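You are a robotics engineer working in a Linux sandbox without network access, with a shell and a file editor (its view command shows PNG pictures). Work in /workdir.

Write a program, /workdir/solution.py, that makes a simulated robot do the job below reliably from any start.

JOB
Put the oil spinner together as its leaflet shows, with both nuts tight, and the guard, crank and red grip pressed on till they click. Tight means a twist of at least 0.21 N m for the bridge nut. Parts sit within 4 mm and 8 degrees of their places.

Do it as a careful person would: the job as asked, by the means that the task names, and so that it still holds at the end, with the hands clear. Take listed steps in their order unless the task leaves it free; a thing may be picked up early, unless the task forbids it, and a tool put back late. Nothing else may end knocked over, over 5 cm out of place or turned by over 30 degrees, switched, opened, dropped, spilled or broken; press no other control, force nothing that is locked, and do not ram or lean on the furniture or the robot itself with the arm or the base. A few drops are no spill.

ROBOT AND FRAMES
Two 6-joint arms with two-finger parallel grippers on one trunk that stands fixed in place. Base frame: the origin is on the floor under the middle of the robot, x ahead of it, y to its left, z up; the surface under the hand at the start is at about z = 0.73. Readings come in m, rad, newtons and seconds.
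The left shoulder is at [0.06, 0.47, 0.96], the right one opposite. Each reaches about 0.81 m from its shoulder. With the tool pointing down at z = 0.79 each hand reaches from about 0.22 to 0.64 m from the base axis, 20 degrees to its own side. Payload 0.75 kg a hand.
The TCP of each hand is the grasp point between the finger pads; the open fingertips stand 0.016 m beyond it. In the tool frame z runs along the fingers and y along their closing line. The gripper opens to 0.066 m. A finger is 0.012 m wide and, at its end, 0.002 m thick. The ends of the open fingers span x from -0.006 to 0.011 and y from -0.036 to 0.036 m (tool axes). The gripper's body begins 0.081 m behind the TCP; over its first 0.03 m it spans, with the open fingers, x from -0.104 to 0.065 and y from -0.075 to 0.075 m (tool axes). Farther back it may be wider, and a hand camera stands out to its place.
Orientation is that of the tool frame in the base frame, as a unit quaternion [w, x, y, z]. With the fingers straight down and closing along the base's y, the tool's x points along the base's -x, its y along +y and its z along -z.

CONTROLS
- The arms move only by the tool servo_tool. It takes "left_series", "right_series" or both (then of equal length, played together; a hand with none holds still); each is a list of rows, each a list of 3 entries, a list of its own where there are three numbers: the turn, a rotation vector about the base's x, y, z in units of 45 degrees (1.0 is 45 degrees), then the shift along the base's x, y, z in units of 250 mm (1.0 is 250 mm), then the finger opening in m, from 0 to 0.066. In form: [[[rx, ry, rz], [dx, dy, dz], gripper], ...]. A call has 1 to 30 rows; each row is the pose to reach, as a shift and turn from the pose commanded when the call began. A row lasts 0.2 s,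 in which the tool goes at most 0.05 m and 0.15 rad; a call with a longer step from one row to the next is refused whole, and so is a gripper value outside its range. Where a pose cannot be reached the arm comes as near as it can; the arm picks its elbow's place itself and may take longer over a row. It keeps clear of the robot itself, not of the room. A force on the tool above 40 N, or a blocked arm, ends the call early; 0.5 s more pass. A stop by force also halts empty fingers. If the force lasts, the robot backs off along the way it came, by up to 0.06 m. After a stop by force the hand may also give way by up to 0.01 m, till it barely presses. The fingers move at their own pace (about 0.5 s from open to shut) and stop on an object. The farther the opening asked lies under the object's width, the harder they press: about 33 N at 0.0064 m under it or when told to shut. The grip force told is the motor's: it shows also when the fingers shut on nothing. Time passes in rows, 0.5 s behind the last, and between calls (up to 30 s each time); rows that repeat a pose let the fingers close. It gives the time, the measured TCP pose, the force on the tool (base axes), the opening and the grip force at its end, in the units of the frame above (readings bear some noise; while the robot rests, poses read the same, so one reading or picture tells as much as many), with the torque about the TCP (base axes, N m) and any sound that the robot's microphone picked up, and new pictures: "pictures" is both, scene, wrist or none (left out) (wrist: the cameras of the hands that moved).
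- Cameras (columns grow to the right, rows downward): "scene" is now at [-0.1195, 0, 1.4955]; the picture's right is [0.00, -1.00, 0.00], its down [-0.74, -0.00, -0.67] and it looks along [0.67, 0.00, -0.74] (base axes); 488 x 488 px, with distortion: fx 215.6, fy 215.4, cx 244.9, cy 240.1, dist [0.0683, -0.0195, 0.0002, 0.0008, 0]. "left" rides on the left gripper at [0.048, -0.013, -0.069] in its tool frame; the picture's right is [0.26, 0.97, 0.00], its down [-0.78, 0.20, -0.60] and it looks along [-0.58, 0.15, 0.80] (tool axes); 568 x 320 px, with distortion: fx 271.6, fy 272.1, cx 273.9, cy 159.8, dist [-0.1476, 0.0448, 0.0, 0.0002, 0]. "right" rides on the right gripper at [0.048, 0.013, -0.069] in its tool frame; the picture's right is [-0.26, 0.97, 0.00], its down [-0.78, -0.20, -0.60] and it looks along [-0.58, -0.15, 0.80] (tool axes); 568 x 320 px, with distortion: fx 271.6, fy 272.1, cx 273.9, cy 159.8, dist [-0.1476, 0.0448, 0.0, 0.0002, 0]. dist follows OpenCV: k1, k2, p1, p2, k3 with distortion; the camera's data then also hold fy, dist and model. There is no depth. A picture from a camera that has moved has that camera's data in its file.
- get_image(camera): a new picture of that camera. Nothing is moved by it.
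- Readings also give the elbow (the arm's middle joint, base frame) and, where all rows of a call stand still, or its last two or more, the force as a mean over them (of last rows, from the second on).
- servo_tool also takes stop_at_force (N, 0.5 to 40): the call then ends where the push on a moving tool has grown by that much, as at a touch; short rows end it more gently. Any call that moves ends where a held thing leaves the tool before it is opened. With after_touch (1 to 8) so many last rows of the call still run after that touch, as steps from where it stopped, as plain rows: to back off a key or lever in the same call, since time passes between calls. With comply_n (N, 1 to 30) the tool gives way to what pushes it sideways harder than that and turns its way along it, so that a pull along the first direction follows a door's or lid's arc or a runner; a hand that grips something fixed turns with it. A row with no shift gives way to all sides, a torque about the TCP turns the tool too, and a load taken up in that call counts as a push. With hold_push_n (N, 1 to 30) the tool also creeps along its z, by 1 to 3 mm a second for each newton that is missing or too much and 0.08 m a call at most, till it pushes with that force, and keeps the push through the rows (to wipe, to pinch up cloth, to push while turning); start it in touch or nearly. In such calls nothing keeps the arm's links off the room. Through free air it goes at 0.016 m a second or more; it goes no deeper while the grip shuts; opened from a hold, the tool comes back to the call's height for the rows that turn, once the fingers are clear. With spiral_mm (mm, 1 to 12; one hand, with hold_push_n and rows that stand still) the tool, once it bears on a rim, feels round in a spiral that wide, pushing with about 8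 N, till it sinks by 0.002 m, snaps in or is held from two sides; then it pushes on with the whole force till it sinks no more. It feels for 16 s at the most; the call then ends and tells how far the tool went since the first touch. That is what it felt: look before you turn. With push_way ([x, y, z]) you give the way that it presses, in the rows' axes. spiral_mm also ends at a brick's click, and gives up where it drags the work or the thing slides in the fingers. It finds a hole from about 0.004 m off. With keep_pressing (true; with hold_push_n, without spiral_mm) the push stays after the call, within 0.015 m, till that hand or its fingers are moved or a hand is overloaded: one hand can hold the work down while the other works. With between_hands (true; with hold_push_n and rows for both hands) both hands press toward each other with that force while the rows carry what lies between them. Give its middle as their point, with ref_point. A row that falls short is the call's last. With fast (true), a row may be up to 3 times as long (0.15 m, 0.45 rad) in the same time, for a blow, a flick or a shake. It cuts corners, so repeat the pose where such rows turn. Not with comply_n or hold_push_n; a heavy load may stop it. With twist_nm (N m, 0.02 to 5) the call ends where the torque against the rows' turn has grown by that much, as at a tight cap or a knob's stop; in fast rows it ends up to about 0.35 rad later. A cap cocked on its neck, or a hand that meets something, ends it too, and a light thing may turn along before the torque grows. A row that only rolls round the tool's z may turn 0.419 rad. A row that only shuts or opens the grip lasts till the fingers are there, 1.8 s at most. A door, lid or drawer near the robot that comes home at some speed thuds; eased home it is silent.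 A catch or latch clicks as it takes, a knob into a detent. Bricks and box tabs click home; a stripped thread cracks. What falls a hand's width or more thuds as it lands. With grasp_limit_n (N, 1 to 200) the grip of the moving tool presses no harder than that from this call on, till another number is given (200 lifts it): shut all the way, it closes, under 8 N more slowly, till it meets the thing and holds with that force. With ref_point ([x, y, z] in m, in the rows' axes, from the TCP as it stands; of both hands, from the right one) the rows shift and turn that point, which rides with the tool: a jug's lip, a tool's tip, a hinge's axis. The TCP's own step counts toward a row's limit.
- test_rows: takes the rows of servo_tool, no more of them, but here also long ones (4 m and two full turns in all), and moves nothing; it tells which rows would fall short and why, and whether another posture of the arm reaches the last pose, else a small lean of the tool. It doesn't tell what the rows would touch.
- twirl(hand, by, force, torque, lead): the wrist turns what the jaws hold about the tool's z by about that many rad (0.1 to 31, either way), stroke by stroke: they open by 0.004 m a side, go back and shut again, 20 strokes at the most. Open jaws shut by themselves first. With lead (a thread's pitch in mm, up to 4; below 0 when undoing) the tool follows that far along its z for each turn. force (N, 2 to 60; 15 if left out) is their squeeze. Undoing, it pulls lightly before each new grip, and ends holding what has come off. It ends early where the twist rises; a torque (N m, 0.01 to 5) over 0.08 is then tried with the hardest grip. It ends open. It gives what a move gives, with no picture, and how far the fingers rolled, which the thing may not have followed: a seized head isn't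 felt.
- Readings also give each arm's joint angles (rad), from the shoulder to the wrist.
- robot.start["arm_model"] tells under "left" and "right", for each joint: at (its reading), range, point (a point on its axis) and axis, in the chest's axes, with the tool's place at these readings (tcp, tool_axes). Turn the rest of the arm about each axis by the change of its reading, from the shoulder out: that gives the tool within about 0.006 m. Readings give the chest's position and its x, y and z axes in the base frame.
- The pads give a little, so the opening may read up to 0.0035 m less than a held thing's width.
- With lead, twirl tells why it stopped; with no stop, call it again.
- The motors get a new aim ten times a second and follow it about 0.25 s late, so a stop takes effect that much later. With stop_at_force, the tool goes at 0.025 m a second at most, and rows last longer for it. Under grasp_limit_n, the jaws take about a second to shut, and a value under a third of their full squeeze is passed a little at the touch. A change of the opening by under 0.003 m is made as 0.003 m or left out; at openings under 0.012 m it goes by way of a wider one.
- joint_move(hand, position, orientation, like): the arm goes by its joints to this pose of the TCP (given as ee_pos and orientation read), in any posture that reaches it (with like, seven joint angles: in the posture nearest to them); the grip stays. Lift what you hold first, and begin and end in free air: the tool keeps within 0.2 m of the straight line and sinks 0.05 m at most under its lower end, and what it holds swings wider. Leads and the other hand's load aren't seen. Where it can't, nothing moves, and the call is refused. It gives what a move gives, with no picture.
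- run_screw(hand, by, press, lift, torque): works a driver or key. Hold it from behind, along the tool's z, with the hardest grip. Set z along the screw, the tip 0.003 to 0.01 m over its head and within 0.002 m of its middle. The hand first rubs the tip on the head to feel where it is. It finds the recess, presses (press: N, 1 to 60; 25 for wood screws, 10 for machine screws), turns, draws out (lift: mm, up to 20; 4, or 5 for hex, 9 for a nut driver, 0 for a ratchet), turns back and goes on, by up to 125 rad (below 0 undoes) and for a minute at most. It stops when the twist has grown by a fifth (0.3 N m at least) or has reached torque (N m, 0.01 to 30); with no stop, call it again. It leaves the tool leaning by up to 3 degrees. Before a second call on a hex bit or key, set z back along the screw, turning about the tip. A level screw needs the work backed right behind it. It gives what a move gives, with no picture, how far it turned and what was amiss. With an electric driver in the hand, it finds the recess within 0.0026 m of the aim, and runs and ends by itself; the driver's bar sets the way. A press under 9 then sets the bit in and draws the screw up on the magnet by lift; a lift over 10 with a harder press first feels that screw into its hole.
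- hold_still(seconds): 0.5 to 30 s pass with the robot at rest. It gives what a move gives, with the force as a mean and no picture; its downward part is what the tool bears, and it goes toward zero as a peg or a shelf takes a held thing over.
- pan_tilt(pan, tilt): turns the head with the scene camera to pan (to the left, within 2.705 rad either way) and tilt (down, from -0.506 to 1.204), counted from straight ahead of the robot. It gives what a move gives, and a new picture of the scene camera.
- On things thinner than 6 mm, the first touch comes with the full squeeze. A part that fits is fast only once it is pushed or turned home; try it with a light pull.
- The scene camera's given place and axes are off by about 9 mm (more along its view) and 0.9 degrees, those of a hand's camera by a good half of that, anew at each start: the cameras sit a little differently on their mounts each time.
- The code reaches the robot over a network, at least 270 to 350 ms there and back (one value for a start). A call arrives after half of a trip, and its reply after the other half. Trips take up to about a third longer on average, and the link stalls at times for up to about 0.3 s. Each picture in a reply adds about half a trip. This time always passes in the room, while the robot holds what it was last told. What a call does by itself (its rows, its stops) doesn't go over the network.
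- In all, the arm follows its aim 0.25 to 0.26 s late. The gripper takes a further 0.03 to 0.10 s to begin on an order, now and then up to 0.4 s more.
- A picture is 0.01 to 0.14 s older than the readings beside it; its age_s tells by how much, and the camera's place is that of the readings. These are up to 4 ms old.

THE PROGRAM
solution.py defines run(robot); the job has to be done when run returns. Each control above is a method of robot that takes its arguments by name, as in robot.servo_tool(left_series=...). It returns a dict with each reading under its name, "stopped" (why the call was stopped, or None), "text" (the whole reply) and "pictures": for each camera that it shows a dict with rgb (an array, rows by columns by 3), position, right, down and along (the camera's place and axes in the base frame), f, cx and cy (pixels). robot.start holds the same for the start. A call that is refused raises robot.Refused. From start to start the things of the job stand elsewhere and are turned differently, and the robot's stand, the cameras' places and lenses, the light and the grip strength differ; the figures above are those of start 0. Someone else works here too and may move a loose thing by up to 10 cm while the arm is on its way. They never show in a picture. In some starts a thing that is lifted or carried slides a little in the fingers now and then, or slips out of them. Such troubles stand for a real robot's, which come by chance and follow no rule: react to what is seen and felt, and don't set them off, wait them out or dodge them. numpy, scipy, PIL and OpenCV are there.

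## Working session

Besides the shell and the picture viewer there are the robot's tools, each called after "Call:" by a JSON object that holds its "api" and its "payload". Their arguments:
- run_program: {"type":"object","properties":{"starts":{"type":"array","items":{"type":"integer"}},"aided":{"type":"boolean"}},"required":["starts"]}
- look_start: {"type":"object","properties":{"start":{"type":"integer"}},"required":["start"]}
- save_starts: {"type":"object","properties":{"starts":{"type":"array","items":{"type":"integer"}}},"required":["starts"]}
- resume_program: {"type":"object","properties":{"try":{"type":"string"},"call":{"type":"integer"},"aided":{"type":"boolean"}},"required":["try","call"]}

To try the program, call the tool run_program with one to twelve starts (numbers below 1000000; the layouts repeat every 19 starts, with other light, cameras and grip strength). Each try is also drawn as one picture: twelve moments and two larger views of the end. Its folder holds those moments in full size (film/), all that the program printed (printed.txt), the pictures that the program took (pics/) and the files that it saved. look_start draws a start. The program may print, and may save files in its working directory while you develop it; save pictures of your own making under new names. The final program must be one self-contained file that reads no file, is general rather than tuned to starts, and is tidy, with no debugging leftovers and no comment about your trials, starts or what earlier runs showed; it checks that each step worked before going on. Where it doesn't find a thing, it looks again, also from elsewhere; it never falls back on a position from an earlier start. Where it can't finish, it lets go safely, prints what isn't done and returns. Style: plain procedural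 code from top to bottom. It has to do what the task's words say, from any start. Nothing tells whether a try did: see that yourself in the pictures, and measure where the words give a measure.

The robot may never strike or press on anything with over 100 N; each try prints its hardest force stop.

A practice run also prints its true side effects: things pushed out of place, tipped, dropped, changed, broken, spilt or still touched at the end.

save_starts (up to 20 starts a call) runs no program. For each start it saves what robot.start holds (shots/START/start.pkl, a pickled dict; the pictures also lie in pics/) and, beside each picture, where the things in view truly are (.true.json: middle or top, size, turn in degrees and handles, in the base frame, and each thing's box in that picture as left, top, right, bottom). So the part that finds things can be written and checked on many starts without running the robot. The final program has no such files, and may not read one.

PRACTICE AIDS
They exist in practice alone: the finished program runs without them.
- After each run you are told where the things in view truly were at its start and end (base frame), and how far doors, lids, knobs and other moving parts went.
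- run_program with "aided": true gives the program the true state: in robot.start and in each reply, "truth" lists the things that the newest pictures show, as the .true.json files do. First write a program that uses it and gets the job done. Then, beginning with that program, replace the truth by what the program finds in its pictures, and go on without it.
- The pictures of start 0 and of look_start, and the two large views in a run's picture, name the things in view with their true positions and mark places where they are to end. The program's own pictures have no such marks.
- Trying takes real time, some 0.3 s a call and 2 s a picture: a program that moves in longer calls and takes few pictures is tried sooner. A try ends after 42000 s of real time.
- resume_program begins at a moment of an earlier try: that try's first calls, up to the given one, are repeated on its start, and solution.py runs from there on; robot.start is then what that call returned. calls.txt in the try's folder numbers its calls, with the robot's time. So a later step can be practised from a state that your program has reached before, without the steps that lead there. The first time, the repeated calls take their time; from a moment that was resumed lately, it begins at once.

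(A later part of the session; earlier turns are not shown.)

```bash
cd /workdir && cat src/g_motion.py src/c_kit.py
```

```text
# ---------------------------------------------------------------- moving the soft arms

FRICTION = np.array([2, 12, 6, 2, 2, 2]) * 0.001        # rad by which a turning joint trails its command
STIFFNESS = np.array([150, 250, 235, 72, 70, 25.0])     # N m per rad
PARKED = {hand: frame((0.3, SHOULDER[hand][1] * 1.1, 1.08), (0, 170 * DEG, 0)) for hand in HANDS}


def jacobian(hand, joints):
    """The tool's shift and turn for each joint's turn."""
    pose = forward(hand, joints)
    moved = [forward(hand, joints + step) for step in np.eye(6) * 1e-5]
    return np.array([np.r_[m[:3, 3] - pose[:3, 3], rotvec(m[:3, :3] @ pose[:3, :3].T)] for m in moved]).T / 1e-5


def sag(hand, joints):
    """How far the joints' commands lie from where the arm's weight lets them rest."""
    slopes, pose = jacobian(hand, joints), forward(hand, joints)
    tipping = np.cross(slopes[3:].T, pose[:3, 2])[:, 2]
    return np.r_[0, 0.04 * (slopes[2, 1] - HAND_LENGTH * tipping[1]), -0.008, 0.009 * tipping[3:]] + ARMS[hand]['bias']


def send(hand, aims, rest=2, **options):
    """Plays joint commands as rows of the tool, and lets the arm come to rest on the last."""
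    arm, aims, reply = ARMS[hand], list(aims) + [aims[-1]] * rest, None
    for first in range(0, len(aims), 30):
        start, rows = forward(hand, arm['aim']), []
        for aim in aims[first:first + 30]:
            arm['aim'] = np.clip(aim, np.r_[LOWEST[:2], BEND + 0.1, LOWEST[3:]] + 0.01, HIGHEST - 0.01)
            pose = forward(hand, arm['aim'])
            rows.append([list(rotvec(pose[:3, :3] @ start[:3, :3].T) / (45 * DEG)),
                         list((pose[:3, 3] - start[:3, 3]) / 0.25), float(np.clip(arm['grip'], 0, WIDE))])
        reply = take_readings(ROOM['robot'].servo_tool(**{hand + '_series': rows}, **options))
        ROOM['clicks'] += reply['text'].count('click')
        if reply['stopped'] or any('out of reach' in key for key in reply):
            arm['aim'] = arm['joints']
            raise RuntimeError(f"the {hand} arm stopped short: {reply['stopped'] or 'out of reach'}")
    return reply


def travel(hand, goal, opening=None):
    """Takes the hand through free air to a posture, slowly near both ends."""
    arm = ARMS[hand]
    route = None if goal is None else plan_route(hand, goal, max(arm['opening'], opening or 0))
    if route is None:
        raise RuntimeError(f'the {hand} hand has no free way')
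    fine = np.array([arm['joints']] + [joints for a, b in zip([arm['joints']] + route, route)
                                       for joints in between(hand, a, b, 4 * MM) + [b] * 3 * (b is not goal)])
    fastest, k, aims = 6 if holding(hand) else 7, 0, []
    while k < len(fine) - 1:
        ahead = k + int(np.clip(min(2 + k / 2, (len(fine) - k) / 2), 1, fastest))
        aims.append(fine[ahead] + sag(hand, fine[ahead]) + FRICTION * np.tanh((fine[ahead] - fine[k]) / 0.003))
        k = ahead
    arm['grip'] = arm['grip'] if opening is None else opening
    send(hand, [aim for a, b in zip([arm['aim']] + aims, aims) for aim in between(hand, a, b, 38 * MM)])


def park(hand):
    """Takes the hand out of the way; a move by the joints then sets its command to a known pose."""
    joints = backward(hand, PARKED[hand])
    if 'base' in THINGS and np.abs(ARMS[hand]['joints'] - joints).max() > 0.05:
        travel(hand, joints)
    x, y, z, w = Rotation.from_matrix(PARKED[hand][:3, :3]).as_quat()
    take_readings(ROOM['robot'].joint_move(hand=hand, position=list(PARKED[hand][:3, 3]), orientation=[w, x, y, z],
                                           like=list(np.insert(joints, 2, 0))))
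    ARMS[hand].update(aim=joints, bias=np.zeros(6))


def steer(hand, pose, push=0.0, point=PAD, learn=1.0):
    """One straight move to a pose near by."""
    start = tool_pose(hand)
    shift, turn = pose[:3, 3] - start[:3, 3], rotvec(pose @ inverse(start))
    shares = np.linspace(0, 1, int(max(np.linalg.norm(shift), 0.08 * np.linalg.norm(turn)) / (5 * MM)) + 2)
    follow(hand, [nudged(start, shift * share, turn * share) for share in shares[1:]], push, point, learn)


def follow(hand, poses, push=0.0, point=PAD, learn=1.0, **options):
    """Takes the tool through poses; each joint is led by its play, and bent for a downward push at a point.

    What the joints then lack is learnt as their bias.
    """
    arm, start = ARMS[hand], tool_pose(hand)
    path = joints_for(hand, np.array([start] + poses))
    path += arm['joints'] - path[0]
    leads = FRICTION * np.clip(np.diff(path, axis=0) / 0.0015, -1, 1)
    wrench = -push * np.r_[UP, np.cross(start[:3, :3] @ point, UP)]
    aims = [joints + lead + sag(hand, joints) + jacobian(hand, joints).T @ wrench / STIFFNESS
            for joints, lead in list(zip(path, np.r_[leads[:1], leads]))[len(poses) == 1:]]
    send(hand, [aim for a, b in zip([arm['aim']] + aims, aims) for aim in between(hand, a, b, 38 * MM)], 1, **options)
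    lack = np.clip(path[-2], path[-1] + leads[-1] - FRICTION, path[-1] + leads[-1] + FRICTION) - arm['joints']
    arm['bias'] = arm['bias'] + learn * np.clip(lack, -0.008, 0.008) * (0.25, 0.4, 0.35, 0.15, 0.15, 0.15)


def miss(hand, pose, point):
    """By how much a point that rides with the tool is off, and by what angle the tool is."""
    now = tool_pose(hand)
    return carry(now, point) - carry(pose, point), np.linalg.norm(rotvec(now @ inverse(pose)))


def settle(hand, pose, tolerance=0.8 * MM, point=PAD):
    for count in range(10):
        shift, turn = miss(hand, pose, point)
        if max(np.hypot(*shift[:2]), abs(shift[2]) / 2, turn * 0.07) < tolerance * (1 + 0.1 * count):
            return
        steer(hand, pose)


def glide(hand, pose, step=20 * MM):
    """Goes straight to a pose near by, making up after each step for what the joints trailed."""
    start = tool_pose(hand)
    shift, turn = pose[:3, 3] - start[:3, 3], rotvec(pose @ inverse(start))
    count = int(max(np.linalg.norm(shift), 0.08 * np.linalg.norm(turn)) / step) + 1
    for share in np.arange(1, count + 1) / count:
        steer(hand, nudged(start, shift * share, turn * share))


def lower(hand, pose, point=PAD, slack=0.0, most=9):
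    """Goes straight down to a pose till it is there or bears on something with so many newtons; returns what is left.

    Within slack the hand is left to follow a guide sideways.
    """
    push, step, shift = 0, 3 * MM, miss(hand, pose, point)[0]
    for _ in range(50):
        if shift[2] < 0.6 * MM or push > most:
            break
        aside = unit(shift[:2]) * min(np.hypot(*shift[:2]), slack)
        drop = min(step, shift[2] + 0.3 * MM)
        steer(hand, frame((*aside, shift[2] - drop)) @ pose, push, point, 0.6 * (push == 0))
        before, shift = shift[2], miss(hand, pose, point)[0]
        push, step = (0, min(step + 1 * MM, 7 * MM)) if before - shift[2] > 0.35 * drop + 0.1 * MM * push else (push + 3, 2 * MM)
    return shift[2]


def set_grip(hand, opening, **options):
    ARMS[hand]['grip'] = opening
    send(hand, [ARMS[hand]['aim']], 3, **options)


def ease(hand):
    """Takes the push out of the arm, so that it stays where it is when it comes free."""
    arm = ARMS[hand]
    send(hand, between(hand, arm['aim'], arm['joints'] + sag(hand, arm['joints']), 8 * MM), 1)


# ---------------------------------------------------------------- the kit and the hand

BOARD, TABLE = 0.738, 0.730
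POST = 88.3
NUT = [lathe('black', [(4.25, 0), (13.2, 0), (14.6, 1.4), (14.6, 13.4), (13.2, 14.8), (4.25, 14.8)]),
       tube('yellow', 4.25, 8.75, 14.8, 15)]
NUT_HOLDS = [(0, 0, 11, 29, 0), (0, 0, 13, 29, 0.6), (0, 0, 15, 29, 1.5)]

# In the leaflet's order, all in mm. seat: the part's place on the base, from the foot of the spindle.
# gates: heights at which it meets a guide on its way down. turns: in how many ways it looks the same
# when turned about its axis (0: in any). holds: where the pads can take it (back, aside, up),
# its width there and how much worse that is than the best hold.
KIT = {
    'base': {'seat': (0, 0, 0), 'turns': 1, 'model': [
        block('green', (-123.4, 74.5, -104.5, 104.5), 3.5, 10.4), tube('green', 0, 44.7, 11, 44, bevel=1.4),
        tube('grey', 0, 4.85, 44, 112.7, bevel=2), tube('black', 18, 21.5, 11, 16, -95.5),
        *[tube('grey', 0, 6.9, 11, 151.6, 0, y) for y in (POST, -POST)],
        *[tube('grey', 0, 3.7, 151.6, 178, 0, y, bevel=1.5) for y in (POST, -POST)],
        *[tube('grey', 0, 2.5, 11, 58.5, -73.4, y, bevel=1.2) for y in (10.7, -10.7)]]},
    'cup': {'seat': (-95.5, 0, 12), 'gates': (50, 16), 'turns': 0, 'holds': [(0, 0, 20, 35, 0)], 'model': [
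        lathe('yellow', [(0, 0), (15.9, 0), (17.6, 27), (14.5, 27), (14.5, 3), (0, 3)])]},
    'pan': {'seat': (0, 0, 44), 'gates': (113, 59), 'turns': 1,
            'holds': [(0, 0, 14, 21.6, 0), (0, 0, 16, 21.6, 0.8), (0, 66.2, 16, 3, 3), (0, -66.2, 16, 3, 3)], 'model': [
        lathe('grey', [(10.8, 0), (67.7, 0), (67.7, 28), (64.8, 28), (64.8, 3), (10.8, 3)]),
        tube('grey', 5.4, 10.8, 0, 14.3), block('grey', (-93.8, -67, -6.8, 6.8), 0, 9.2)]},
    'bush': {'seat': (0, 0, 58.3), 'gates': (113,), 'turns': 0, 'holds': [(0, 0, 11, 26, 0), (0, 0, 13, 26, 0.6)],
             'model': [tube('white', 5.45, 13, 0.3, 13.9)]},
    'basket': {'seat': (0, 0, 72.3), 'gates': (113,), 'turns': 0,
               'holds': [(0, 0, 75, 11.8, 0), (0, 0, 90, 11.8, 0.6)], 'model': [
        lathe('grey', [(0, 0), (53.3, 0), (54, 48.6), (51.6, 48.6), (51.6, 3), (0, 3)]),
        tube('grey', 0, 10, 3, 46), tube('grey', 0, 5.9, 46, 118, bevel=1.5)]},
    'guard': {'seat': (0, 0, 65), 'guide': 'pan', 'gates': (121, 72), 'turns': 0,
              'holds': [(0, side, up, 2.1, 0.3 * (up - 57)) for side in (66.4, -66.4) for up in (57, 60)], 'model': [
        lathe('orange', [(69, 0), (72.7, 0), (72.7, 11.6), (65.3, 11.6), (65.3, 7.4), (69, 7.4)]),
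        tube('grey', 65.3, 67.4, 11.6, 66, kind='clear')]},
    'lid': {'seat': (0, 0, 124.1), 'guide': 'basket', 'gates': (190,), 'turns': 0, 'holds': [(0, 0, 21, 33.8, 0)], 'model': [
        lathe('orange', [(16.9, 0), (63, 0), (63, 6.5), (67.6, 6.5), (67.6, 9.7), (16.9, 9.7)]),
        tube('orange', 7.4, 16.9, 0, 24)]},
    'bridge': {'seat': (0, 0, 151.6), 'gates': (190, 178), 'turns': 2,
               'holds': [(back, 0, up, 33.8, (back / 40) ** 2 + 0.4 * (up - 11))
                         for back in (0, 25, 45, 60) for up in (11, 13, 15)], 'model': [
        block('green', (-16.9, 16.9, -103.5, 103.5), 0.3, 11.7),
        *[tube('green', r, r + 3, 0, 12, 0, y, kind='hole') for r, y in ((10.5, 0), (4.8, POST), (4.8, -POST))]]},
    'right nut': {'seat': (0, -POST, 163.6), 'gates': (178,), 'turns': 0, 'holds': NUT_HOLDS, 'model': NUT},
    'left nut': {'seat': (0, POST, 163.6), 'gates': (178,), 'turns': 0, 'holds': NUT_HOLDS, 'model': NUT},
    'bearing': {'seat': (0, 0, 150.8), 'guide': 'basket', 'gates': (190,), 'turns': 0, 'lying': 100,
                'holds': [(0, 0, 17, 30, 0), (0, 0, 13, 30, 1), (0, 0, 10.5, 30, 1.5)], 'model': [
        lathe('yellow', [(6.55, 0), (8.6, 0), (9.7, 1.5), (9.7, 12.8), (15, 12.8), (15, 20.8), (6.55, 20.8)])]},
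    'crank': {'seat': (0, 0, 174), 'guide': 'basket', 'gates': (190,), 'turns': 1,
              'holds': [(0, 0, 13, 27.6, 0), (0, 0, 21, 27.6, 1.5)], 'model': [
        tube('black', 0, 13.8, 0, 19.5, bevel=1), block('black', (9, 59.3, -9.8, 9.8), 1.5, 11),
        tube('grey', 0, 3.9, 11, 28, 48.7, bevel=1.2)]},
    'grip': {'seat': (48.7, 0, 186), 'guide': 'crank', 'gates': (202,), 'turns': 0, 'lying': 85, 'holds': [(0, 0, 26, 24.2, 0)], 'model': [
        lathe('red', [(0, 0), (9, 0), (10, 1.2), (10.01, 17.3), (12.15, 24.4), (11.95, 30), (8.6, 33), (0, 33)])]},
}
PARTS = list(KIT)[1:]
NUTS = ('right nut', 'left nut')
SMALL = ('cup', 'bush', 'bearing', 'grip') + NUTS
CLOUDS = {name: surface(KIT[name]['model']) for name in KIT}
MIDDLES = {name: (cloud.min(0) + cloud.max(0)) / 2 for name, cloud in CLOUDS.items()}
GRASPS = {}
SIZES = {name: np.linalg.norm(cloud - MIDDLES[name], axis=1).max() for name, cloud in CLOUDS.items()}

# The hand in its tool frame. A finger's sections: z, x from and to, y from and to (outward from the pad).
PAD = np.array([3.2, 0, 8.5]) * MM
FINGER_EDGE = np.array([10.1, 0, 7.3]) * MM
WIDE = 0.066
FINGER = [(15.3, -1.5, 8.5, 0, 1.8), (-22, -14.5, 16, 3.6, 17.9), (-48, -26, 28, 4, 26), (-79, -26, 26, 4, 26)]
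HAND_BODY = [block('black', (-22, 21, -75, 75), -110, -79), block('black', (-39, 22, -26, 26), -165, -88),
             block('black', (20, 65, -23, 23), -91, -68), block('black', (-105, -39, -27, 27), -140, -93),
             block('black', (-36, 36, -36, 36), -230, -150)]
FOREARM_BODY = [block('black', (-32, 32, -32, 32), 0, 300)]
ROBOT_CLOUD = surface([block('black', (90, 174, -600, 600), 790, 834)]
                      + [tube('black', 0, 75, 833, 990, 60, y) for y in (470, -470)], 12 * MM)

# Room that is left to the leaflet's stand behind the base, and to the other kits beside the board.
SURROUNDINGS = surface([block('white', (118, 120, -260, 260), -8, 265, (208, 210, -260, 260)),
                        block('white', (25, 250, -580, -508), -8, 62), block('white', (70, 250, -800, -580), -8, 175)],
                       12 * MM)


def fingers(opening, pieces=3):
    """The two fingers as blocks, from the tips upward."""
    solids = []
    for low, high in zip(FINGER[1:pieces + 1], FINGER):
        for side in (1, -1):
            bottom, top = [(x0, x1, *sorted(side * (opening / 2 / MM + y) for y in span))
                           for _, x0, x1, *span in (low, high)]
            solids.append(block('black', bottom, low[0], high[0], top, BLOCK_EDGES[4:] if high[0] > 0 else []))
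    return solids


HAND_CORNERS = np.concatenate([solid['points'] for solid in fingers(0) + HAND_BODY])
```

```bash
cd /workdir && cat src/a_math.py src/e_state.py
```

```text
"""Puts the oil spinner together with two soft arms, guided by the hand cameras.

Every part has a small solid model. The models' outlines are fitted to the pictures,
which gives the places of the parts, of the base and of the hands themselves.
"""
import cv2
import numpy as np
from scipy.ndimage import maximum_filter
from scipy.spatial import cKDTree
from scipy.spatial.transform import Rotation

MM = 0.001
DEG = np.pi / 180
UP = np.array([0.0, 0.0, 1.0])
HANDS = ('left', 'right')
OTHER = {'left': 'right', 'right': 'left'}


# ---------------------------------------------------------------- frames

def unit(v):
    return v / np.maximum(np.linalg.norm(v, axis=-1, keepdims=True), 1e-12)


def rot(vector):
    return cv2.Rodrigues(np.array(vector, float))[0]


def rotvec(matrix):
    return Rotation.from_matrix(matrix[:3, :3]).as_rotvec()


def frame(place=(0, 0, 0), turn=(0, 0, 0)):
    """A 4 x 4 pose from a place and a rotation (vector or matrix)."""
    pose = np.eye(4)
    pose[:3, :3] = turn if np.ndim(turn) == 2 else rot(turn)
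    pose[:3, 3] = place
    return pose


def about_x(angle):
    return frame(turn=(angle, 0, 0))


def about_y(angle):
    return frame(turn=(0, angle, 0))


def about_z(angle):
    return frame(turn=(0, 0, angle))


def inverse(pose):
    return frame(-pose[:3, :3].T @ pose[:3, 3], pose[:3, :3].T)


def carry(pose, points):
    return np.asarray(points) @ pose[:3, :3].T + pose[:3, 3]


def nudged(pose, shift=(0, 0, 0), turn=(0, 0, 0), pivot=None):
    """The pose turned about a pivot (its own origin if none) and shifted, in the outer frame's axes."""
    pivot = pose[:3, 3] if pivot is None else pivot
    matrix = rot(turn)
    return frame(pivot + matrix @ (pose[:3, 3] - pivot) + shift, matrix @ pose[:3, :3])


def raised(pose, height):
    return frame(pose[:3, 3] + UP * height, pose[:3, :3])


def turn_onto(a, b):
    """The shortest rotation vector that takes direction a to direction b."""
    axis = np.cross(a, b)
    return unit(axis + [1e-12, 0, 0]) * np.arctan2(np.linalg.norm(axis), np.dot(a, b))


def bearing_of(v):
    return np.arctan2(v[1], v[0])


def wrapped(angle):
    return (angle + np.pi) % (2 * np.pi) - np.pi



# ---------------------------------------------------------------- the arms and what is known of the room

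SHOULDER = {'left': np.array([0.06, 0.47, 0.96]), 'right': np.array([0.06, -0.47, 0.96])}
MIRROR = {'left': np.array([-1, 1, 1, -1, 1, -1.0]), 'right': np.ones(6)}
UPPER_ARM, FOREARM, HAND_LENGTH, BEND = 0.3059, 0.3, 0.1997, 0.196
LOWEST = np.array([-3.054, -1.815, 0.035, -3.054, -1.8326, -3.054])
HIGHEST = np.array([3.054, 1.2217, 3.1067, 3.054, 2.199, 3.054])

# How far an arm's readings may be off: joint offsets, shift of the arm, fixed error of the tool,
# error of the tool that changes with the posture, sag of the shoulder.
ARM_SCATTER = np.r_[np.array([1.2, 0.6, 0.6, 3, 2, 3]) * DEG, [4 * MM] * 3, [0.7 * MM] * 3, [0.3 * DEG] * 3,
                    [0.5 * MM] * 3, [0.15 * DEG] * 3, 0.7 * DEG]

# All errors and places form one estimate with one covariance; SLOTS tells whose rows are which.
SLOTS = {**{hand: np.arange(22) + 22 * k for k, hand in enumerate(HANDS)},
         **{name: np.arange(6) + 44 + 6 * k for k, name in enumerate(KIT)}}
COVARIANCE = np.zeros((44 + 6 * len(KIT),) * 2)
ARMS = {}       # hand -> readings, errors, camera mount and last command
THINGS = {}     # name -> 'on' (table, base or a hand) and 'pose' (in the frame of that)
ROOM = {}       # the robot, the places to keep out of, the sounds heard


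def forearm_pose(hand, joints):
    q = joints * MIRROR[hand]
    return frame(SHOULDER[hand], UP * q[0]) @ about_y(q[1] + BEND) @ frame(UP * UPPER_ARM, (0, q[2] - BEND, 0))


def forward(hand, joints):
    q = joints * MIRROR[hand]
    return (forearm_pose(hand, joints) @ frame(UP * FOREARM, UP * q[3]) @ about_y(q[4])
            @ frame(UP * HAND_LENGTH, UP * q[5]))


def backward(hand, poses):
    """The joints, elbow up and wrist bent forward, for one pose or many; the arm is straight where it is too far."""
    x, y, z = np.moveaxis(poses[..., :3, 3] - poses[..., :3, 2] * HAND_LENGTH - SHOULDER[hand], -1, 0)
    bend = np.arccos(np.clip((x * x + y * y + z * z - UPPER_ARM ** 2 - FOREARM ** 2) / (2 * UPPER_ARM * FOREARM), -1, 1))
    lean = np.arctan2(np.hypot(x, y), z) - np.arctan2(FOREARM * np.sin(bend), UPPER_ARM + FOREARM * np.cos(bend))
    waist = np.arctan2(y, x)
    a, b = waist[..., None], (lean + bend)[..., None]
    ahead = np.cos(a) * poses[..., 0, :3] + np.sin(a) * poses[..., 1, :3]
    aside = np.cos(a) * poses[..., 1, :3] - np.sin(a) * poses[..., 0, :3]
    under = np.cos(b) * ahead - np.sin(b) * poses[..., 2, :3]
    along_arm = np.sin(b) * ahead + np.cos(b) * poses[..., 2, :3]
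    return MIRROR[hand] * np.stack([waist, lean - BEND, bend + BEND, np.arctan2(aside[..., 2], under[..., 2]),
                                    np.arccos(np.clip(along_arm[..., 2], -1, 1)),
                                    np.arctan2(along_arm[..., 1], -along_arm[..., 0])], -1)


def joint_errors(errors, joints):
    stretch = 0.5 * (np.sin(joints[..., 1:2] + BEND) + np.sin(joints[..., 1:2] + joints[..., 2:3])) - 0.5
    return errors[:6] + stretch * (0, errors[21], 0, 0, 0, 0)


def tool_error(errors):
    return frame(errors[9:12] + errors[15:18], errors[12:15] + errors[18:21])


def tool_pose(hand, arm=None, change=0):
    """Where the tool truly is at the arm's readings."""
    arm, errors = arm or ARMS[hand], ARMS[hand]['errors'] + change
    return (frame(errors[6:9]) @ forward(hand, arm['joints'] + joint_errors(errors, arm['joints']))
            @ arm['rest'] @ tool_error(errors))


def joints_for(hand, pose):
    """The readings at which the tool truly has this pose."""
    errors = ARMS[hand]['errors']
    joints = backward(hand, frame(-errors[6:9]) @ pose @ inverse(tool_error(errors)))
    return joints - joint_errors(errors, joints)


def pose_at(hand, joints):
    return tool_pose(hand, {'joints': joints, 'rest': np.eye(4)})


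def take_readings(reply):
    for hand, arm in ARMS.items():
        if hand + '_joint angles' in reply:
            w, x, y, z = reply[hand + '_orientation']
            read = frame(reply[hand + '_ee_pos'], Rotation.from_quat([x, y, z, w]).as_matrix())
            arm['joints'] = np.delete(np.array(reply[hand + '_joint angles']), 2)
            arm['rest'] = inverse(forward(hand, arm['joints'])) @ read
            arm['opening'] = reply[hand + '_opening']
            arm['force'] = np.array(reply.get(hand + '_mean force', reply[hand + '_ft_force']))
            arm['torque'] = np.array(reply[hand + '_wrist_torque'])
    return reply


def holding(hand):
    return next((name for name, thing in THINGS.items() if thing['on'] == hand), None)


def things_on(support):
    return [name for name, thing in THINGS.items() if thing['on'] == support]


def varied(name, change):
    """A thing's pose on its support, shifted and turned (about the pads, or its middle)."""
    thing = THINGS[name]
    pivot = PAD if thing['on'] in HANDS else carry(thing['pose'], MIDDLES[name])
    return nudged(thing['pose'], change[SLOTS[name][:3]], change[SLOTS[name][3:]], pivot)


def pose_of(name, tools=None, change=np.zeros(len(COVARIANCE))):
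    support = THINGS[name]['on']
    if support in HANDS:
        return (tools[support] if tools else tool_pose(support)) @ varied(name, change)
    return (pose_of('base', tools, change) if support == 'base' else np.eye(4)) @ varied(name, change)


def middle_of(name):
    return carry(pose_of(name), MIDDLES[name])


def doubt(name, shift, turn):
    """Allows for a thing to have moved by so many mm and degrees, along and about its support's axes."""
    COVARIANCE[SLOTS[name], SLOTS[name]] += np.r_[np.ones(3) * shift * MM, np.ones(3) * turn * DEG] ** 2 + 1e-12


def believe(name, support, pose, shift, turn):
    THINGS[name] = {'on': support, 'pose': pose}
    COVARIANCE[SLOTS[name]] = COVARIANCE[:, SLOTS[name]] = 0
    doubt(name, shift, turn)


def hand_view(hand):
    """A new picture of a hand's camera, with the readings that go with it and the hand's own fingers masked."""
    view = new_view(ROOM['robot'].get_image(camera=hand)['pictures'][hand])
    view.update(hand=hand, arms={each: dict(ARMS[each]) for each in HANDS})
    mask_fingers(view)
    return view


def scene_view():
    picture = ROOM['robot'].get_image(camera='scene')['pictures']['scene']
    left, _, right = np.linalg.svd(np.stack([picture['right'], picture['down'], picture['along']], 1))
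    return {**new_view(picture), 'pose': frame(picture['position'], left @ right)}


def forget_postures(view):
    """Lets what was learnt of the tools' passing errors fade by how far the arms have moved since."""
    for hand, arm in ARMS.items():
        joints, rows = view['arms'][hand]['joints'], SLOTS[hand][15:21]
        keep = np.exp(-np.abs(joints - arm['seen at']) @ (2, 2, 2, 1, 1, 0.5) - 0.02)
        COVARIANCE[rows] *= keep
        COVARIANCE[:, rows] *= keep
        COVARIANCE[rows, rows] += (1 - keep ** 2) * ARM_SCATTER[15:21] ** 2
        arm['errors'][15:21] *= keep
        arm['seen at'] = joints


def mask_fingers(view):
    covered = np.zeros(view['open'].shape, np.uint8)
    for solid in fingers(view['arms'][view['hand']]['opening']):
        corners = carry(inverse(ARMS[view['hand']]['mount']), solid['points'])
        slices = np.linspace(corners[:4], corners[4:], 5)
        for pair in np.concatenate([slices[:-1], slices[1:]], 1):
            if pair[:, 2].min() > 0.01:
                cv2.fillConvexPoly(covered, cv2.convexHull(project(view, pair).astype(np.int32)), 1)
    view['open'] = cv2.dilate(covered, np.ones((7, 7), np.uint8)) == 0


def camera_pose(view):
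    if 'hand' not in view:
        return view['pose']
    return tool_pose(view['hand'], view['arms'][view['hand']]) @ ARMS[view['hand']]['mount']


def in_line(eye, name, other):
    """Whether the other thing may hide some of the named one."""
    a, b = middle_of(name) - eye, middle_of(other) - eye
    far, near = np.linalg.norm(a), np.linalg.norm(b)
    return (near - SIZES[other] < far + SIZES[name]
            and np.linalg.norm(a / far - b / near) < 1.2 * (SIZES[name] / far + SIZES[other] / near))


def weigh(views, names, spreads=(6, 3, 1.5)):
    """Fits the named things, and with them the arms' errors, to hand pictures; changes nothing yet."""
    entries, rows = [], [SLOTS[name] for name in names]
    for k, view in enumerate(views):
        eye, other = camera_pose(view)[:3, 3], OTHER[view['hand']]
        entries += [(k, name, KIT[name]['model'], float(name in names)) for name in THINGS
                    if any(in_line(eye, wanted, name) for wanted in names)]
        at_work = np.linalg.norm(tool_pose(other, view['arms'][other])[:3, 3] - eye) < 0.3
        entries += [(k, other, fingers(view['arms'][other]['opening']) + HAND_BODY, 0.5)] * int(at_work)
        rows += [SLOTS[view['hand']]] + [SLOTS[other]] * int(at_work or holding(other) in names)
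    rows = np.unique(np.concatenate(rows))
    root = np.linalg.cholesky(COVARIANCE[np.ix_(rows, rows)])
    basis = np.linalg.solve(root, COVARIANCE[rows]).T

    def poses_of(x):
        change = basis @ x
        tools = [{hand: tool_pose(hand, view['arms'][hand], change[SLOTS[hand]]) for hand in HANDS} for view in views]
        eyes = [inverse(both[view['hand']] @ ARMS[view['hand']]['mount']) for both, view in zip(tools, views)]
        return [eyes[k] @ (tools[k][name] if name in HANDS else pose_of(name, tools[k], change))
                for k, name, _, _ in entries]

    x, covariance, marks = fit([(views[k], model, weight) for k, _, model, weight in entries],
                               poses_of, len(rows), spreads)
    scores = {}
    for name in names:
        amount, edge, colour = marks[[entry[1] == name for entry in entries]].sum(0)
        scores[name] = edge / (amount + 6) * min(1, 0.3 + colour / (amount + 1e-9))
    return {'change': basis @ x, 'learnt': basis @ (np.eye(len(x)) - covariance) @ basis.T, 'scores': scores,
            'surprise': x @ x}


def adopt(trial):
    for hand in HANDS:
        ARMS[hand]['errors'] = ARMS[hand]['errors'] + trial['change'][SLOTS[hand]]
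    for name in THINGS:
        THINGS[name]['pose'] = varied(name, trial['change'])
    COVARIANCE[:] -= trial['learnt']


def observe(views, names, least=0.45, spreads=(6, 3, 1.5)):
    """Learns from the pictures if they show the first of the named things about where it is thought to be."""
    forget_postures(views[-1])
    trial = weigh(views, names, spreads)
    if trial['scores'][names[0]] >= least:
        adopt(trial)
    return trial['scores'][names[0]] >= least
```

```bash
cd /workdir && cat src/f_plan.py src/h_find.py
```

```text
# ---------------------------------------------------------------- planning

def cheapest(options, further_cost, tries=60):
    """Of (cost, choice) pairs the best one once further_cost(choice) is added, which is asked only where it matters."""
    best = (np.inf, None)
    for count, (cost, choice) in enumerate(sorted(options, key=lambda option: option[0])):
        if cost + 0.1 >= best[0] or count >= tries:
            break
        cost += further_cost(choice)
        if cost < best[0]:
            best = (cost, choice)
    return best


def strain(joints):
    """How awkward postures are: nearly straight at elbow or wrist, or near a joint's end. Endless if too much so."""
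    bend, wrist, room = joints[..., 2] - BEND, joints[..., 4], np.minimum(joints - LOWEST, HIGHEST - joints).min(-1)
    cost = (3 * ramp(bend, 0.75, 0.22) ** 2 + 1.5 * ramp(wrist, 0.6, 0.25) ** 2 + 1.5 * ramp(room, 0.35, 0.06) ** 2
            + 0.08 * (joints[..., 3] ** 2 + joints[..., 5] ** 2))
    return np.where((bend < 0.22) | (wrist < 0.25) | (room < 0.06), np.inf, cost)


def obstacles(hand, skip=None):
    """The points that a hand has to keep off; those of the other hand are left out if no hand is named."""
    clouds = [ROBOT_CLOUD, *ROOM['keep out']]
    clouds += [carry(pose_of(name), CLOUDS[name]) for name in THINGS if name != skip and THINGS[name]['on'] != hand]
    if hand:
        other = ARMS[OTHER[hand]]
        skin = surface(fingers(other['opening']) + HAND_BODY, 10 * MM)
        clouds += [carry(pose, skin) for pose in [tool_pose(OTHER[hand])] + other['claims']]
    return np.ascontiguousarray(np.concatenate(clouds).T)


def hand_gaps(hand, joints, model, cloud, floor):
    """The room that is left at the fingertips, and round the rest of the hand and the forearm."""
    pose = pose_at(hand, joints)
    heights = np.array([solid['points'] for solid in model]) @ pose[2, :3] + pose[2, 3]
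    gaps = np.minimum(gaps_to(model, pose, cloud), heights.min(1) - floor)
    if pose[0, 3] < 0.35:  # the robot guards its own body by its readings, not by where the hand truly is
        gaps = np.minimum(gaps, gaps_to(model, forward(hand, joints), ROBOT_CLOUD.T))
    return gaps[:2].min(), min(gaps[2:].min(), gaps_to(FOREARM_BODY, forearm_pose(hand, joints), cloud)[0])


def lifted_posture(hand, joints, level, pull):
    """The posture with the tool raised to a level and drawn toward the shoulder."""
    pose = pose_at(hand, joints)
    wrist = pose[:3, 3] - pose[:3, 2] * HAND_LENGTH - SHOULDER[hand]
    height, out = wrist[2] + max(level - pose[2, 3], 0.03), np.hypot(*wrist[:2])
    share = min(max(out - pull, min(out, 0.3)), np.sqrt(0.6 ** 2 - height ** 2)) / out
    lifted = joints_for(hand, frame(np.r_[wrist[:2] * share, height] - wrist) @ pose)
    return lifted if strain(lifted) < np.inf and abs(lifted[3] - joints[3]) < 1 else np.r_[lifted[:3], joints[3:]]


def between(hand, start, goal, step):
    """Postures from start (left out) to goal, no point of the hand going farther than about step at a time."""
    poses = np.array([forward(hand, joints) for joints in np.linspace(start, goal, 5)])
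    moves = np.diff(poses, axis=0)
    longest = np.maximum(np.linalg.norm(moves[:, :3, 3], axis=1), 0.2 * np.linalg.norm(moves[:, :3, :3], axis=(1, 2)))
    return list(np.linspace(start, goal, int(4 * longest.max() / step) + 2)[1:])


def plan_route(hand, goal, opening):
    """The corners of a way to the goal posture that keeps the hand and its load off everything, or None."""
    start, load = ARMS[hand]['joints'], holding(hand)
    model, cloud = fingers(opening) + HAND_BODY, obstacles(hand)

    def room_at(joints):
        pose, gaps = pose_at(hand, joints), list(hand_gaps(hand, joints, model, cloud, ROOM['floor']))
        if load:
            carried = pose @ THINGS[load]['pose']
            gaps += [gaps_to(KIT[load]['model'], carried, cloud).min(),
                     (CLOUDS[load] @ carried[2, :3]).min() + carried[2, 3] - ROOM['floor']]
        return pose[:3, 3], np.array(gaps)

    ends = [room_at(start), room_at(goal)]

    def risk(corners):
        total = 0
        for a, b in zip([start] + corners, corners):
            for joints in between(hand, a, b, 25 * MM):
                place, gaps = room_at(joints)
                wanted = np.min([room - 2 * MM + 0.25 * np.linalg.norm(place - end) for end, room in ends], 0)
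                total += np.sum((np.maximum(np.minimum(wanted, 28 * MM) - gaps, 0) / (10 * MM)) ** 2)
                if (gaps < np.minimum(np.minimum(ends[0][1], ends[1][1]) - 4 * MM, 2 * MM)).any():
                    return np.inf
        return total

    routes = [[goal]] + [[lifted_posture(hand, start, level, first), lifted_posture(hand, goal, level, last), goal]
                         for level in (0.85, 0.91, 0.97, 1.03, 1.1)
                         for first, last in ((0, 0), (0.07, 0), (0, 0.07), (0.15, 0.15))]
    return cheapest([(np.abs(np.diff([start] + route, axis=0)).sum(0) @ (1, 1, 0.5, 0.2, 0.2, 0.1), route)
                     for route in routes], risk)[1]


def plan_viewpoint(hand, target, distance, slope, heading=None):
    """A free posture that shows the target from about so far, looking down at a slope along a heading, or None."""
    heading = bearing_of(target - SHOULDER[hand]) if heading is None else heading
    model, cloud, mount = fingers(WIDE) + HAND_BODY, obstacles(hand), ARMS[hand]['mount']
    screens = [(KIT[name]['model'], inverse(pose_of(name))) for name in THINGS
               if np.linalg.norm(middle_of(name) - target) > SIZES[name] + 5 * MM]
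    screens.append((HAND_BODY, inverse(tool_pose(OTHER[hand]))))
    options = []
    for aside in np.arange(-75, 76, 15) * DEG:
        for steeper in np.arange(-20, 41, 10) * DEG:
            for farther in (1, 1.15, 1.35, 1.7):
                camera = (frame(target, UP * (heading + aside)) @ about_y(np.pi / 2 + slope + steeper)
                          @ frame(-UP * distance * farther, (0, 12 * DEG, 0)) @ about_z(np.pi / 2))
                joints = joints_for(hand, camera @ inverse(mount))
                options.append((0.5 * strain(joints) + 2 * aside ** 2 + 4 * steeper ** 2 + 3 * (farther - 1), joints))

    def hindrance(joints):
        gap = min(hand_gaps(hand, joints, model, cloud, ROOM['floor']))
        eye = (pose_at(hand, joints) @ mount)[:3, 3]
        hidden = any(hidden_by(solids, carry(back, [target]), carry(back, eye))[0] for solids, back in screens)
        return np.inf if gap < 18 * MM else 2 * ramp(gap, 30 * MM, 18 * MM) + 5 * hidden

    return cheapest(options, hindrance, 300)[1]


def list_grasps(name):
    """Tool poses in the part's frame, by kind (hold and lean) and heading, with each kind's cost and width."""
    headings = (90, 270) if name == 'bridge' else range(0, 360, 10)
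    leans = range(-180, 180, 5) if name in SMALL else range(-60, 61, 5)
    poses, costs, widths = zip(*[(frame(np.array([-back, aside, up]) * MM) @ about_y(np.pi - lean * DEG) @ frame(-PAD),
                                  cost, width) for back, aside, up, width, cost in KIT[name]['holds'] for lean in leans])
    return {'tools': np.array([about_z(heading * DEG) for heading in headings]) @ np.array(poses)[:, None],
            'costs': np.array(costs), 'widths': np.array(widths) * MM}


def backed_off(tools):
    """Where the open hand waits before it takes a part and after it has let go."""
    return frame(UP * 20 * MM) @ tools @ frame(-UP * 22 * MM)


def seat_of(name, height=None):
    """A part's pose in its seat, or at a height (mm) on its way there, as told by the thing that guides it."""
    guide = KIT[name]['guide'] if KIT[name].get('guide') in things_on('base') else 'base'
    place = np.r_[KIT[name]['seat'][:2], height or KIT[name]['seat'][2]] - KIT[guide]['seat']
    return frame(carry(pose_of(guide), place * MM), pose_of('base')[:3, :3])


def new_stand(name, hand, pose, seat=False, bother=0):
    """All grasps of one hand on a part that lies, or is to lie, at this pose, with the cost of the arm's posture."""
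    if name not in GRASPS:
        GRASPS[name] = list_grasps(name)
    tools = pose @ GRASPS[name]['tools']
    passed = [tools, backed_off(tools)]
    if seat:
        rise = (KIT[name]['gates'][0] - KIT[name]['seat'][2] + 12) * MM
        passed += [frame(UP * rise * share) @ tools for share in (0.5, 1)]
        passed += [pose @ about_z(angle * DEG) @ GRASPS[name]['tools'] for angle in (-40, 40) if name in NUTS]
    joints = joints_for(hand, np.array(passed))
    slant = np.arccos(np.clip(-tools[..., 2, 2], -1, 1))
    cost = strain(joints).max(0) + GRASPS[name]['costs'][:, None] + bother + (slant / (50 * DEG)) ** 2 + 4 * tools[..., 2, 1] ** 2
    floor = floor_under(name, pose)
    lowest = (tools[..., 2, :3] @ HAND_CORNERS.T).min(-1) + tools[..., 2, 3]
    return {'name': name, 'hand': hand, 'pose': pose, 'seat': seat, 'joints': joints, 'floor': floor, 'crowding': {},
            'cost': np.where((slant > 72 * DEG) | (lowest < floor + 0.5 * MM), np.inf, cost)}


def floor_under(name, pose):
    """How low the fingers may go beside a part: to the table only if it lies flat there, clear of the board."""
    leaning = 0.2 < abs(pose[2, 2]) < 0.99 or name not in SMALL
    return BOARD if leaning else np.clip(carry(pose, CLOUDS[name])[:, 2].min(), TABLE, BOARD)


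def opening_for(stand, grasp):
    width = GRASPS[stand['name']]['widths'][grasp[0]]
    return width + (14 if not stand['seat'] else 10 if width > 6 * MM else 6) * MM


def crowding(stand, grasp):
    """The cost of the little room that the hand has with this grasp."""
    hand = stand['hand']
    if 'cloud' not in stand:
        own = carry(stand['pose'], CLOUDS[stand['name']])[:0 if stand['seat'] else None]
        place = stand['pose'][:3, 3]
        stand['cloud'] = within(np.c_[obstacles(None, stand['name']), own.T], place - 0.33, place + 0.33)
    if grasp not in stand['crowding']:
        cost, model = 0, fingers(opening_for(stand, grasp)) + HAND_BODY
        for joints in stand['joints'][(slice(None), *grasp)]:
            if cost < np.inf:
                tips, body = hand_gaps(hand, joints, model, stand['cloud'], stand['floor'])
                cost = max(cost, np.inf if tips < 0.5 * MM or body < 3 * MM else
                           2 * ramp(tips, 3.5 * MM, 0.5 * MM) ** 2 + 6 * ramp(body, 14 * MM, 3 * MM) ** 3)
        stand['crowding'][grasp] = cost
    return stand['crowding'][grasp]


def alike_grasps(stand):
    """The stand's costs and grasps in rows; the grasps of a row are the same but for the part's symmetry."""
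    kinds, headings = stand['cost'].shape
    alike = KIT[stand['name']]['turns'] or headings
    return stand['cost'].reshape(-1, alike), np.moveaxis(np.indices((kinds, headings)), 0, -1).reshape(-1, alike, 2)


def best_grasp(stand, row):
    costs, grasps = alike_grasps(stand)
    return cheapest(zip(costs[row], map(tuple, grasps[row])), lambda grasp: crowding(stand, grasp))


def carry_options(starts, goals):
    return [(cost, (start, goal, row)) for start in starts for goal in goals if start['hand'] == goal['hand']
            for row, cost in enumerate(alike_grasps(start)[0].min(1) + alike_grasps(goal)[0].min(1)) if cost < np.inf]


def plan_carry(starts, goals):
    """The cost, and the two stands and the row of grasps, of the best way to bring a part from one pose to another."""
    def further_cost(choice):
        return sum(best_grasp(stand, choice[2])[0] - alike_grasps(stand)[0][choice[2]].min() for stand in choice[:2])
    return cheapest(carry_options(starts, goals), further_cost, 400 if KIT[starts[0]['name']]['turns'] else 25)


def free_spots(name):
    """Places amid the kit's first layout, hence on the board, with room for this part and the fingers round it."""
    grid = np.array([(x, y) for x in np.arange(0.24, 0.7, 0.01) for y in np.arange(-0.5, 0.6, 0.01)])
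    radius = np.linalg.norm(CLOUDS[name][:, :2] - MIDDLES[name][:2], axis=1).max()
    inside = np.array([cv2.pointPolygonTest(ROOM['board'], tuple(point), True) for point in grid])
    room = np.minimum(cKDTree(obstacles(None, name)[:2].T).query(grid)[0], inside + 0.03) - radius
    spots = []
    while room.max() > 0.012 and len(spots) < 10:
        spots.append((3 * ramp(room.max(), 0.045, 0.012) ** 2, grid[room.argmax()]))
        room[np.linalg.norm(grid - spots[-1][1], axis=1) < 0.07] = 0
    return spots


def resting(name, place, turn, floor=BOARD):
    """The pose of a part that is turned so, has its middle over a place and touches the floor."""
    middle = carry(turn, MIDDLES[name])
    return frame((place[0] - middle[0], place[1] - middle[1], floor - (CLOUDS[name] @ turn[2, :3]).min())) @ turn


def plan_move(name, to_seat=True):
    """The next carry for a part: to its seat, or to a free spot from where a hand gets it there better."""
    now = pose_of(name)
    starts = [new_stand(name, hand, now) for hand in HANDS]
    seats = [new_stand(name, hand, seat_of(name), True) for hand in HANDS]
    direct = plan_carry(starts, seats) if to_seat else (np.inf, None)
    if direct[0] < 7:
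        return direct[1]
    if name == 'bridge':  # close to the robot's edge, the hand has room only when it slants away from it
        starts += [new_stand(name, hand, nudged(now, turn=now[:3, 1] * slant * DEG, pivot=middle_of(name)),
                             bother=abs(slant) / 6) for hand in HANDS for slant in (-12, -8, -4, 4, 8, 12)]
    yaws = [about_z(angle * DEG) for angle in range(0, 360, 30)]
    turns = [(0, turn) for turn in (yaws if KIT[name]['turns'] else yaws[:1])]
    turns += [(4, yaw @ about_y(KIT[name].get('lying', 95) * DEG)) for yaw in yaws if name in SMALL and now[2, 2] < 0.6]
    options = []
    for tightness, spot in free_spots(name):
        for bother, turn in turns:
            stops = [new_stand(name, hand, resting(name, spot, turn)) for hand in HANDS]
            there, on = [min([cost for cost, _ in carry_options(*leg)] + [most])
                         for leg, most in (((starts, stops), np.inf), ((stops, seats), 25))]
            options.append((3 + tightness + bother + there + on, (stops, there + on)))
    cost, choice = cheapest(options, lambda option: plan_carry(starts, option[0])[0] - option[1]
                            + min(plan_carry(option[0], seats)[0], 25), 14)
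    return plan_carry(starts, choice[0])[1] if cost < direct[0] else direct[1]


# ---------------------------------------------------------------- finding things

def spot(name, views, middle, span, count=4):
    """Poses on the table within a span of a place, best first, in which the pictures seem to show a thing."""
    cell, side = 4 * MM, 15
    offsets = (np.indices((side, side)).reshape(2, -1) - side // 2) * cell
    yaws = np.arange(0, 360 / max(KIT[name]['turns'], 1), {'base': 15, 'bridge': 7.5, 'crank': 20}.get(name, 360)) * DEG
    xs, ys = np.arange(0.2, 0.86, side * cell), np.arange(-0.69, 0.72, side * cell)
    scores = np.zeros((len(views), len(yaws), len(xs), side, len(ys), side), np.float32)
    colour = COLOURS.index(KIT[name]['model'][0]['colour'])
    eyes = [inverse(camera_pose(view)) for view in views]
    for i, j in np.ndindex(len(xs), len(ys)):
        if (np.abs((xs[i], ys[j]) - middle[:2]) > span).any():
            continue
        probes = [carry(eye, np.c_[offsets.T + (xs[i], ys[j]), np.full(side * side, BOARD + 10 * MM)]) for eye in eyes]
        probes = [points[in_sight(view, points)] for view, points in zip(views, probes)]
        for k in np.argsort([-np.sum(1 / np.linalg.norm(points, axis=1)) for points in probes])[:4]:
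            u, v = project(views[k], probes[k]).astype(int).T
            moves = np.r_[eyes[k][:3, :2] @ offsets, np.zeros((3, side * side))]
            for n, yaw in enumerate(yaws if views[k]['colours'][colour, v, u].sum() > 2 or name == 'guard' else ()):
                pose = eyes[k] @ resting(name, (xs[i], ys[j]), about_z(yaw))
                edges = visible_edges([(views[k], KIT[name]['model'], 1)], [pose], 5)[0]
                expected = SIZES[name] * views[k]['focal'][0] / np.linalg.norm(pose[:3, 3])
                scores[k, n, i, :, j] = (suitability(views[k], edges, moves, 3).reshape(side, side)
                                         / max(edges['weight'].sum(), 0.8 * expected))
    scores = maximum_filter(scores.reshape(len(views), len(yaws), len(xs) * side, -1), (1, 1, 2, 2))
    scores = np.sort(scores, 0)[-2:].mean(0)
    best = scores.max(0)
    grid = np.moveaxis(np.indices(best.shape), 0, -1) * cell + (xs[0], ys[0]) + offsets[:, 0]
    for other in set(things_on('table')) - {name}:
        taken = cKDTree(carry(pose_of(other), CLOUDS[other])[:, :2])
        best[taken.query(grid, distance_upper_bound=9 * MM)[0] < np.inf] = 0
    found = []
    while len(found) < count and best.max() > 0.15:
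        i, j = np.unravel_index(best.argmax(), best.shape)
        found.append(resting(name, grid[i, j], about_z(yaws[scores[:, i, j].argmax()])))
        best[np.linalg.norm(grid - grid[i, j], axis=-1) < 25 * MM] = 0
    return found


def ways_to_lie(name, guess):
    """Poses in which a thing may lie near a guess, the likeliest first, each with its scatter in mm and degrees."""
    place, yaw = carry(guess, MIDDLES[name]), bearing_of(guess[:3, 0])
    for turn in range(0, 360, 15 if name == 'pan' else 360):
        yield resting(name, place, about_z(yaw)) @ about_z(turn * DEG), (6, 6, 0.4), (0.3, 0.3, 8)
    if name in SMALL + ('crank',):
        yield resting(name, place, about_z(yaw), TABLE), (6, 6, 0.4), (0.3, 0.3, 8)
    if name == 'crank':
        yield resting(name, place, about_z(yaw)), (6, 6, 3), 10
    for tilt, count in ((180, 1), (35, 6), (80, 8), (140, 6)) if name in SMALL else ():
        for heading in np.arange(count) * 2 * np.pi / count:
            yield resting(name, place, about_z(heading) @ about_y(tilt * DEG), TABLE + 3 * MM), (6, 6, 4), 18


def recognise(name, views, guess):
    """Fits a thing in each way that it may lie near the guess, keeps the best and returns its score."""
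    best = (-1, guess)
    for pose, shift, turn in ways_to_lie(name, guess):
        believe(name, 'table', pose, shift, turn)
        trial = weigh(views, [name])
        if trial['scores'][name] > best[0] + 0.01 * (name in SMALL):
            best = (trial['scores'][name], varied(name, trial['change']))
        if best[0] > 0.8 and name != 'pan':
            break
    lay_down(name, best[1])
    return best[0]


def lay_down(name, pose, shift=2):
    """Notes a thing as lying on the table, and as lying flat if it nearly does."""
    axis = UP * np.sign(pose[2, 2])
    if abs(pose[2, 2]) > np.cos(8 * DEG):
        pose = nudged(pose, turn=turn_onto(pose[:3, 2], axis), pivot=carry(pose, MIDDLES[name]))
        foot = carry(pose, CLOUDS[name])[:, 2].min() if axis[2] < 0 else pose[2, 3]
        floor = BOARD if foot > (BOARD + TABLE) / 2 else TABLE
        believe(name, 'table', raised(pose, floor - foot), (shift, shift, 0.3), (0.3, 0.3, shift))
    else:
        believe(name, 'table', pose, shift, 4)


def look_at(hand, target, distance, slope, heading=None):
    travel(hand, plan_viewpoint(hand, np.array(target), distance, slope * DEG, heading), WIDE)
    return hand_view(hand)


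def nearer_hand(place):
    return 'left' if place[1] > 0 else 'right'


def fit_mount(hand, views):
    """Finds how the camera sits on the hand from the fingers that it sees."""
    def mount(x):
        return nudged(ARMS[hand]['mount'], x[:3] * 4 * MM, x[3:] * 0.3 * DEG)
    items = [({**view, 'open': view['open'] | True}, fingers(view['arms'][hand]['opening'], 1), 1) for view in views]
    ARMS[hand]['mount'] = mount(fit(items, lambda x: [inverse(mount(x))] * len(views), 6, (10, 6, 3, 1.5))[0])
    for view in views:
        mask_fingers(view)


def calibrate(hand):
    """Learns an arm's errors from pictures of the base from several sides; returns these pictures."""
    target = carry(pose_of('base'), (-0.025, 0, 0.05))
    heading, side = bearing_of(target - SHOULDER[hand]), np.sign(SHOULDER[hand][1])
    views = [look_at(hand, target, distance, slope, heading + side * aside * DEG) for distance, slope, aside in
             ((0.4, 50, 10), (0.34, 45, 40), (0.34, 70, 30), (0.34, 60, -35), (0.36, 40, -20), (0.45, 30, 5))]
    fit_mount(hand, views[:4])
    seen = [observe([view], ['base'], 0.5, (16, 10, 6, 3, 1.5)) for view in views]
    seen = [done or observe([view], ['base'], 0.5, (10, 6, 3, 1.5)) for done, view in zip(seen, views)]
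    if sum(seen) < 4:
        raise RuntimeError(f'the {hand} camera does not make out the base')
    return views


def survey(hand, slope):
    """Pictures from above of one hand's half of the table."""
    make_room(hand)
    place, side = pose_of('base')[:3, 3], np.sign(SHOULDER[hand][1])
    return [look_at(hand, place + (x, side * y, 0), 0.33, slope)
            for x, y in ((-0.15, 0.15), (0.03, 0.24), (0.06, 0.43), (-0.12, 0.42))]


def find(name, views, middle, span):
    """Looks closely at the places where the pictures seem to show a part, till it is made out at one of them."""
    THINGS.pop(name, None)
    tried = []
    for guess in spot(name, views, middle, span):
        place = carry(guess, MIDDLES[name])
        hand = nearer_hand(place)
        make_room(hand)
        heading, distance = bearing_of(place - SHOULDER[hand]), 0.11 + 1.3 * SIZES[name]
        close = [look_at(hand, place, distance, slope, heading + aside * DEG) for slope, aside in ((65, -25), (45, 25))]
        tried.append((recognise(name, close, guess), THINGS.pop(name)['pose'], close))
        if tried[-1][0] > 0.72:
            break
    score, pose, close = max(tried, key=lambda each: each[0], default=(0, None, None))
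    if score > 0.55:
        lay_down(name, pose)
        for view in close:
            observe([view], [name], 0.4)
    return score > 0.55


def search(name, near=None, views=()):
    """Finds a part: in the pictures given or near a place, and failing that in new pictures of the whole table."""
    whole = pose_of('base')[:3, 3] - (0.04, 0, 0), (0.27, 0.58)
    if near is not None:
        hand, place = nearer_hand(near), np.r_[near[:2], BOARD]
        THINGS.pop(name, None)
        make_room(hand)
        heading = bearing_of(place - SHOULDER[hand])
        if find(name, [look_at(hand, place, 0.33, 65, heading + aside * DEG) for aside in (-30, 30)], place, 0.15):
            return
    elif find(name, views, *whole):
        return
    for slope in (75, 50):
        if find(name, [view for hand in HANDS for view in survey(hand, slope)], *whole):
            return
    raise RuntimeError(f'the {name} is not to be seen')


def make_room(hand):
    """Parks the other hand unless it is well on its own side."""
    other = OTHER[hand]
    if tool_pose(other)[1, 3] * np.sign(SHOULDER[other][1]) < 0.3:
        park(other)


def wake_up(robot):
    """Parks the hands, finds the base, learns the arms' errors and finds the parts."""
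    ROOM.update({'robot': robot, 'keep out': [], 'floor': BOARD + 0.13, 'clicks': 0})
    for hand in HANDS:
        side = np.sign(SHOULDER[hand][1])
        ahead = unit(np.array([-0.578, side * 0.153, 0.8015]))
        right = unit(np.cross(ahead, UP))
        mount = frame((0.0478, -side * 0.0127, -0.0695), np.stack([right, np.cross(ahead, right), ahead], 1))
        ARMS[hand] = {'errors': np.zeros(22), 'mount': mount, 'grip': WIDE, 'seen at': np.zeros(6), 'claims': []}
        COVARIANCE[SLOTS[hand], SLOTS[hand]] = ARM_SCATTER ** 2
    take_readings(robot.start)
    for hand in HANDS:
        park(hand)
    guesses = spot('base', [scene_view()], np.array([0.5, 0]), (0.25, 0.35))
    if not guesses:
        raise RuntimeError('the base is not to be seen')
    believe('base', 'table', frame((*guesses[0][:2, 3], BOARD), guesses[0][:3, :3]), (20, 20, 0.1), (0.05, 0.05, 6))
    views = []
    for hand in HANDS:
        make_room(hand)
        views += calibrate(hand)
        ROOM['keep out'] = [SURROUNDINGS + pose_of('base')[:3, 3]]
        views += survey(hand, 65)
    for name in ('lid', 'basket', 'bridge', 'guard', 'pan'):
        search(name, views=views)
    ROOM['floor'] = BOARD
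    footprints = np.concatenate([carry(pose_of(name), CLOUDS[name])[:, :2] for name in THINGS])
    ROOM['board'] = cv2.convexHull(footprints.astype(np.float32))
    for name in ('cup', 'bearing', 'bush', 'crank', 'grip') + NUTS:
        search(name, views=views)
```

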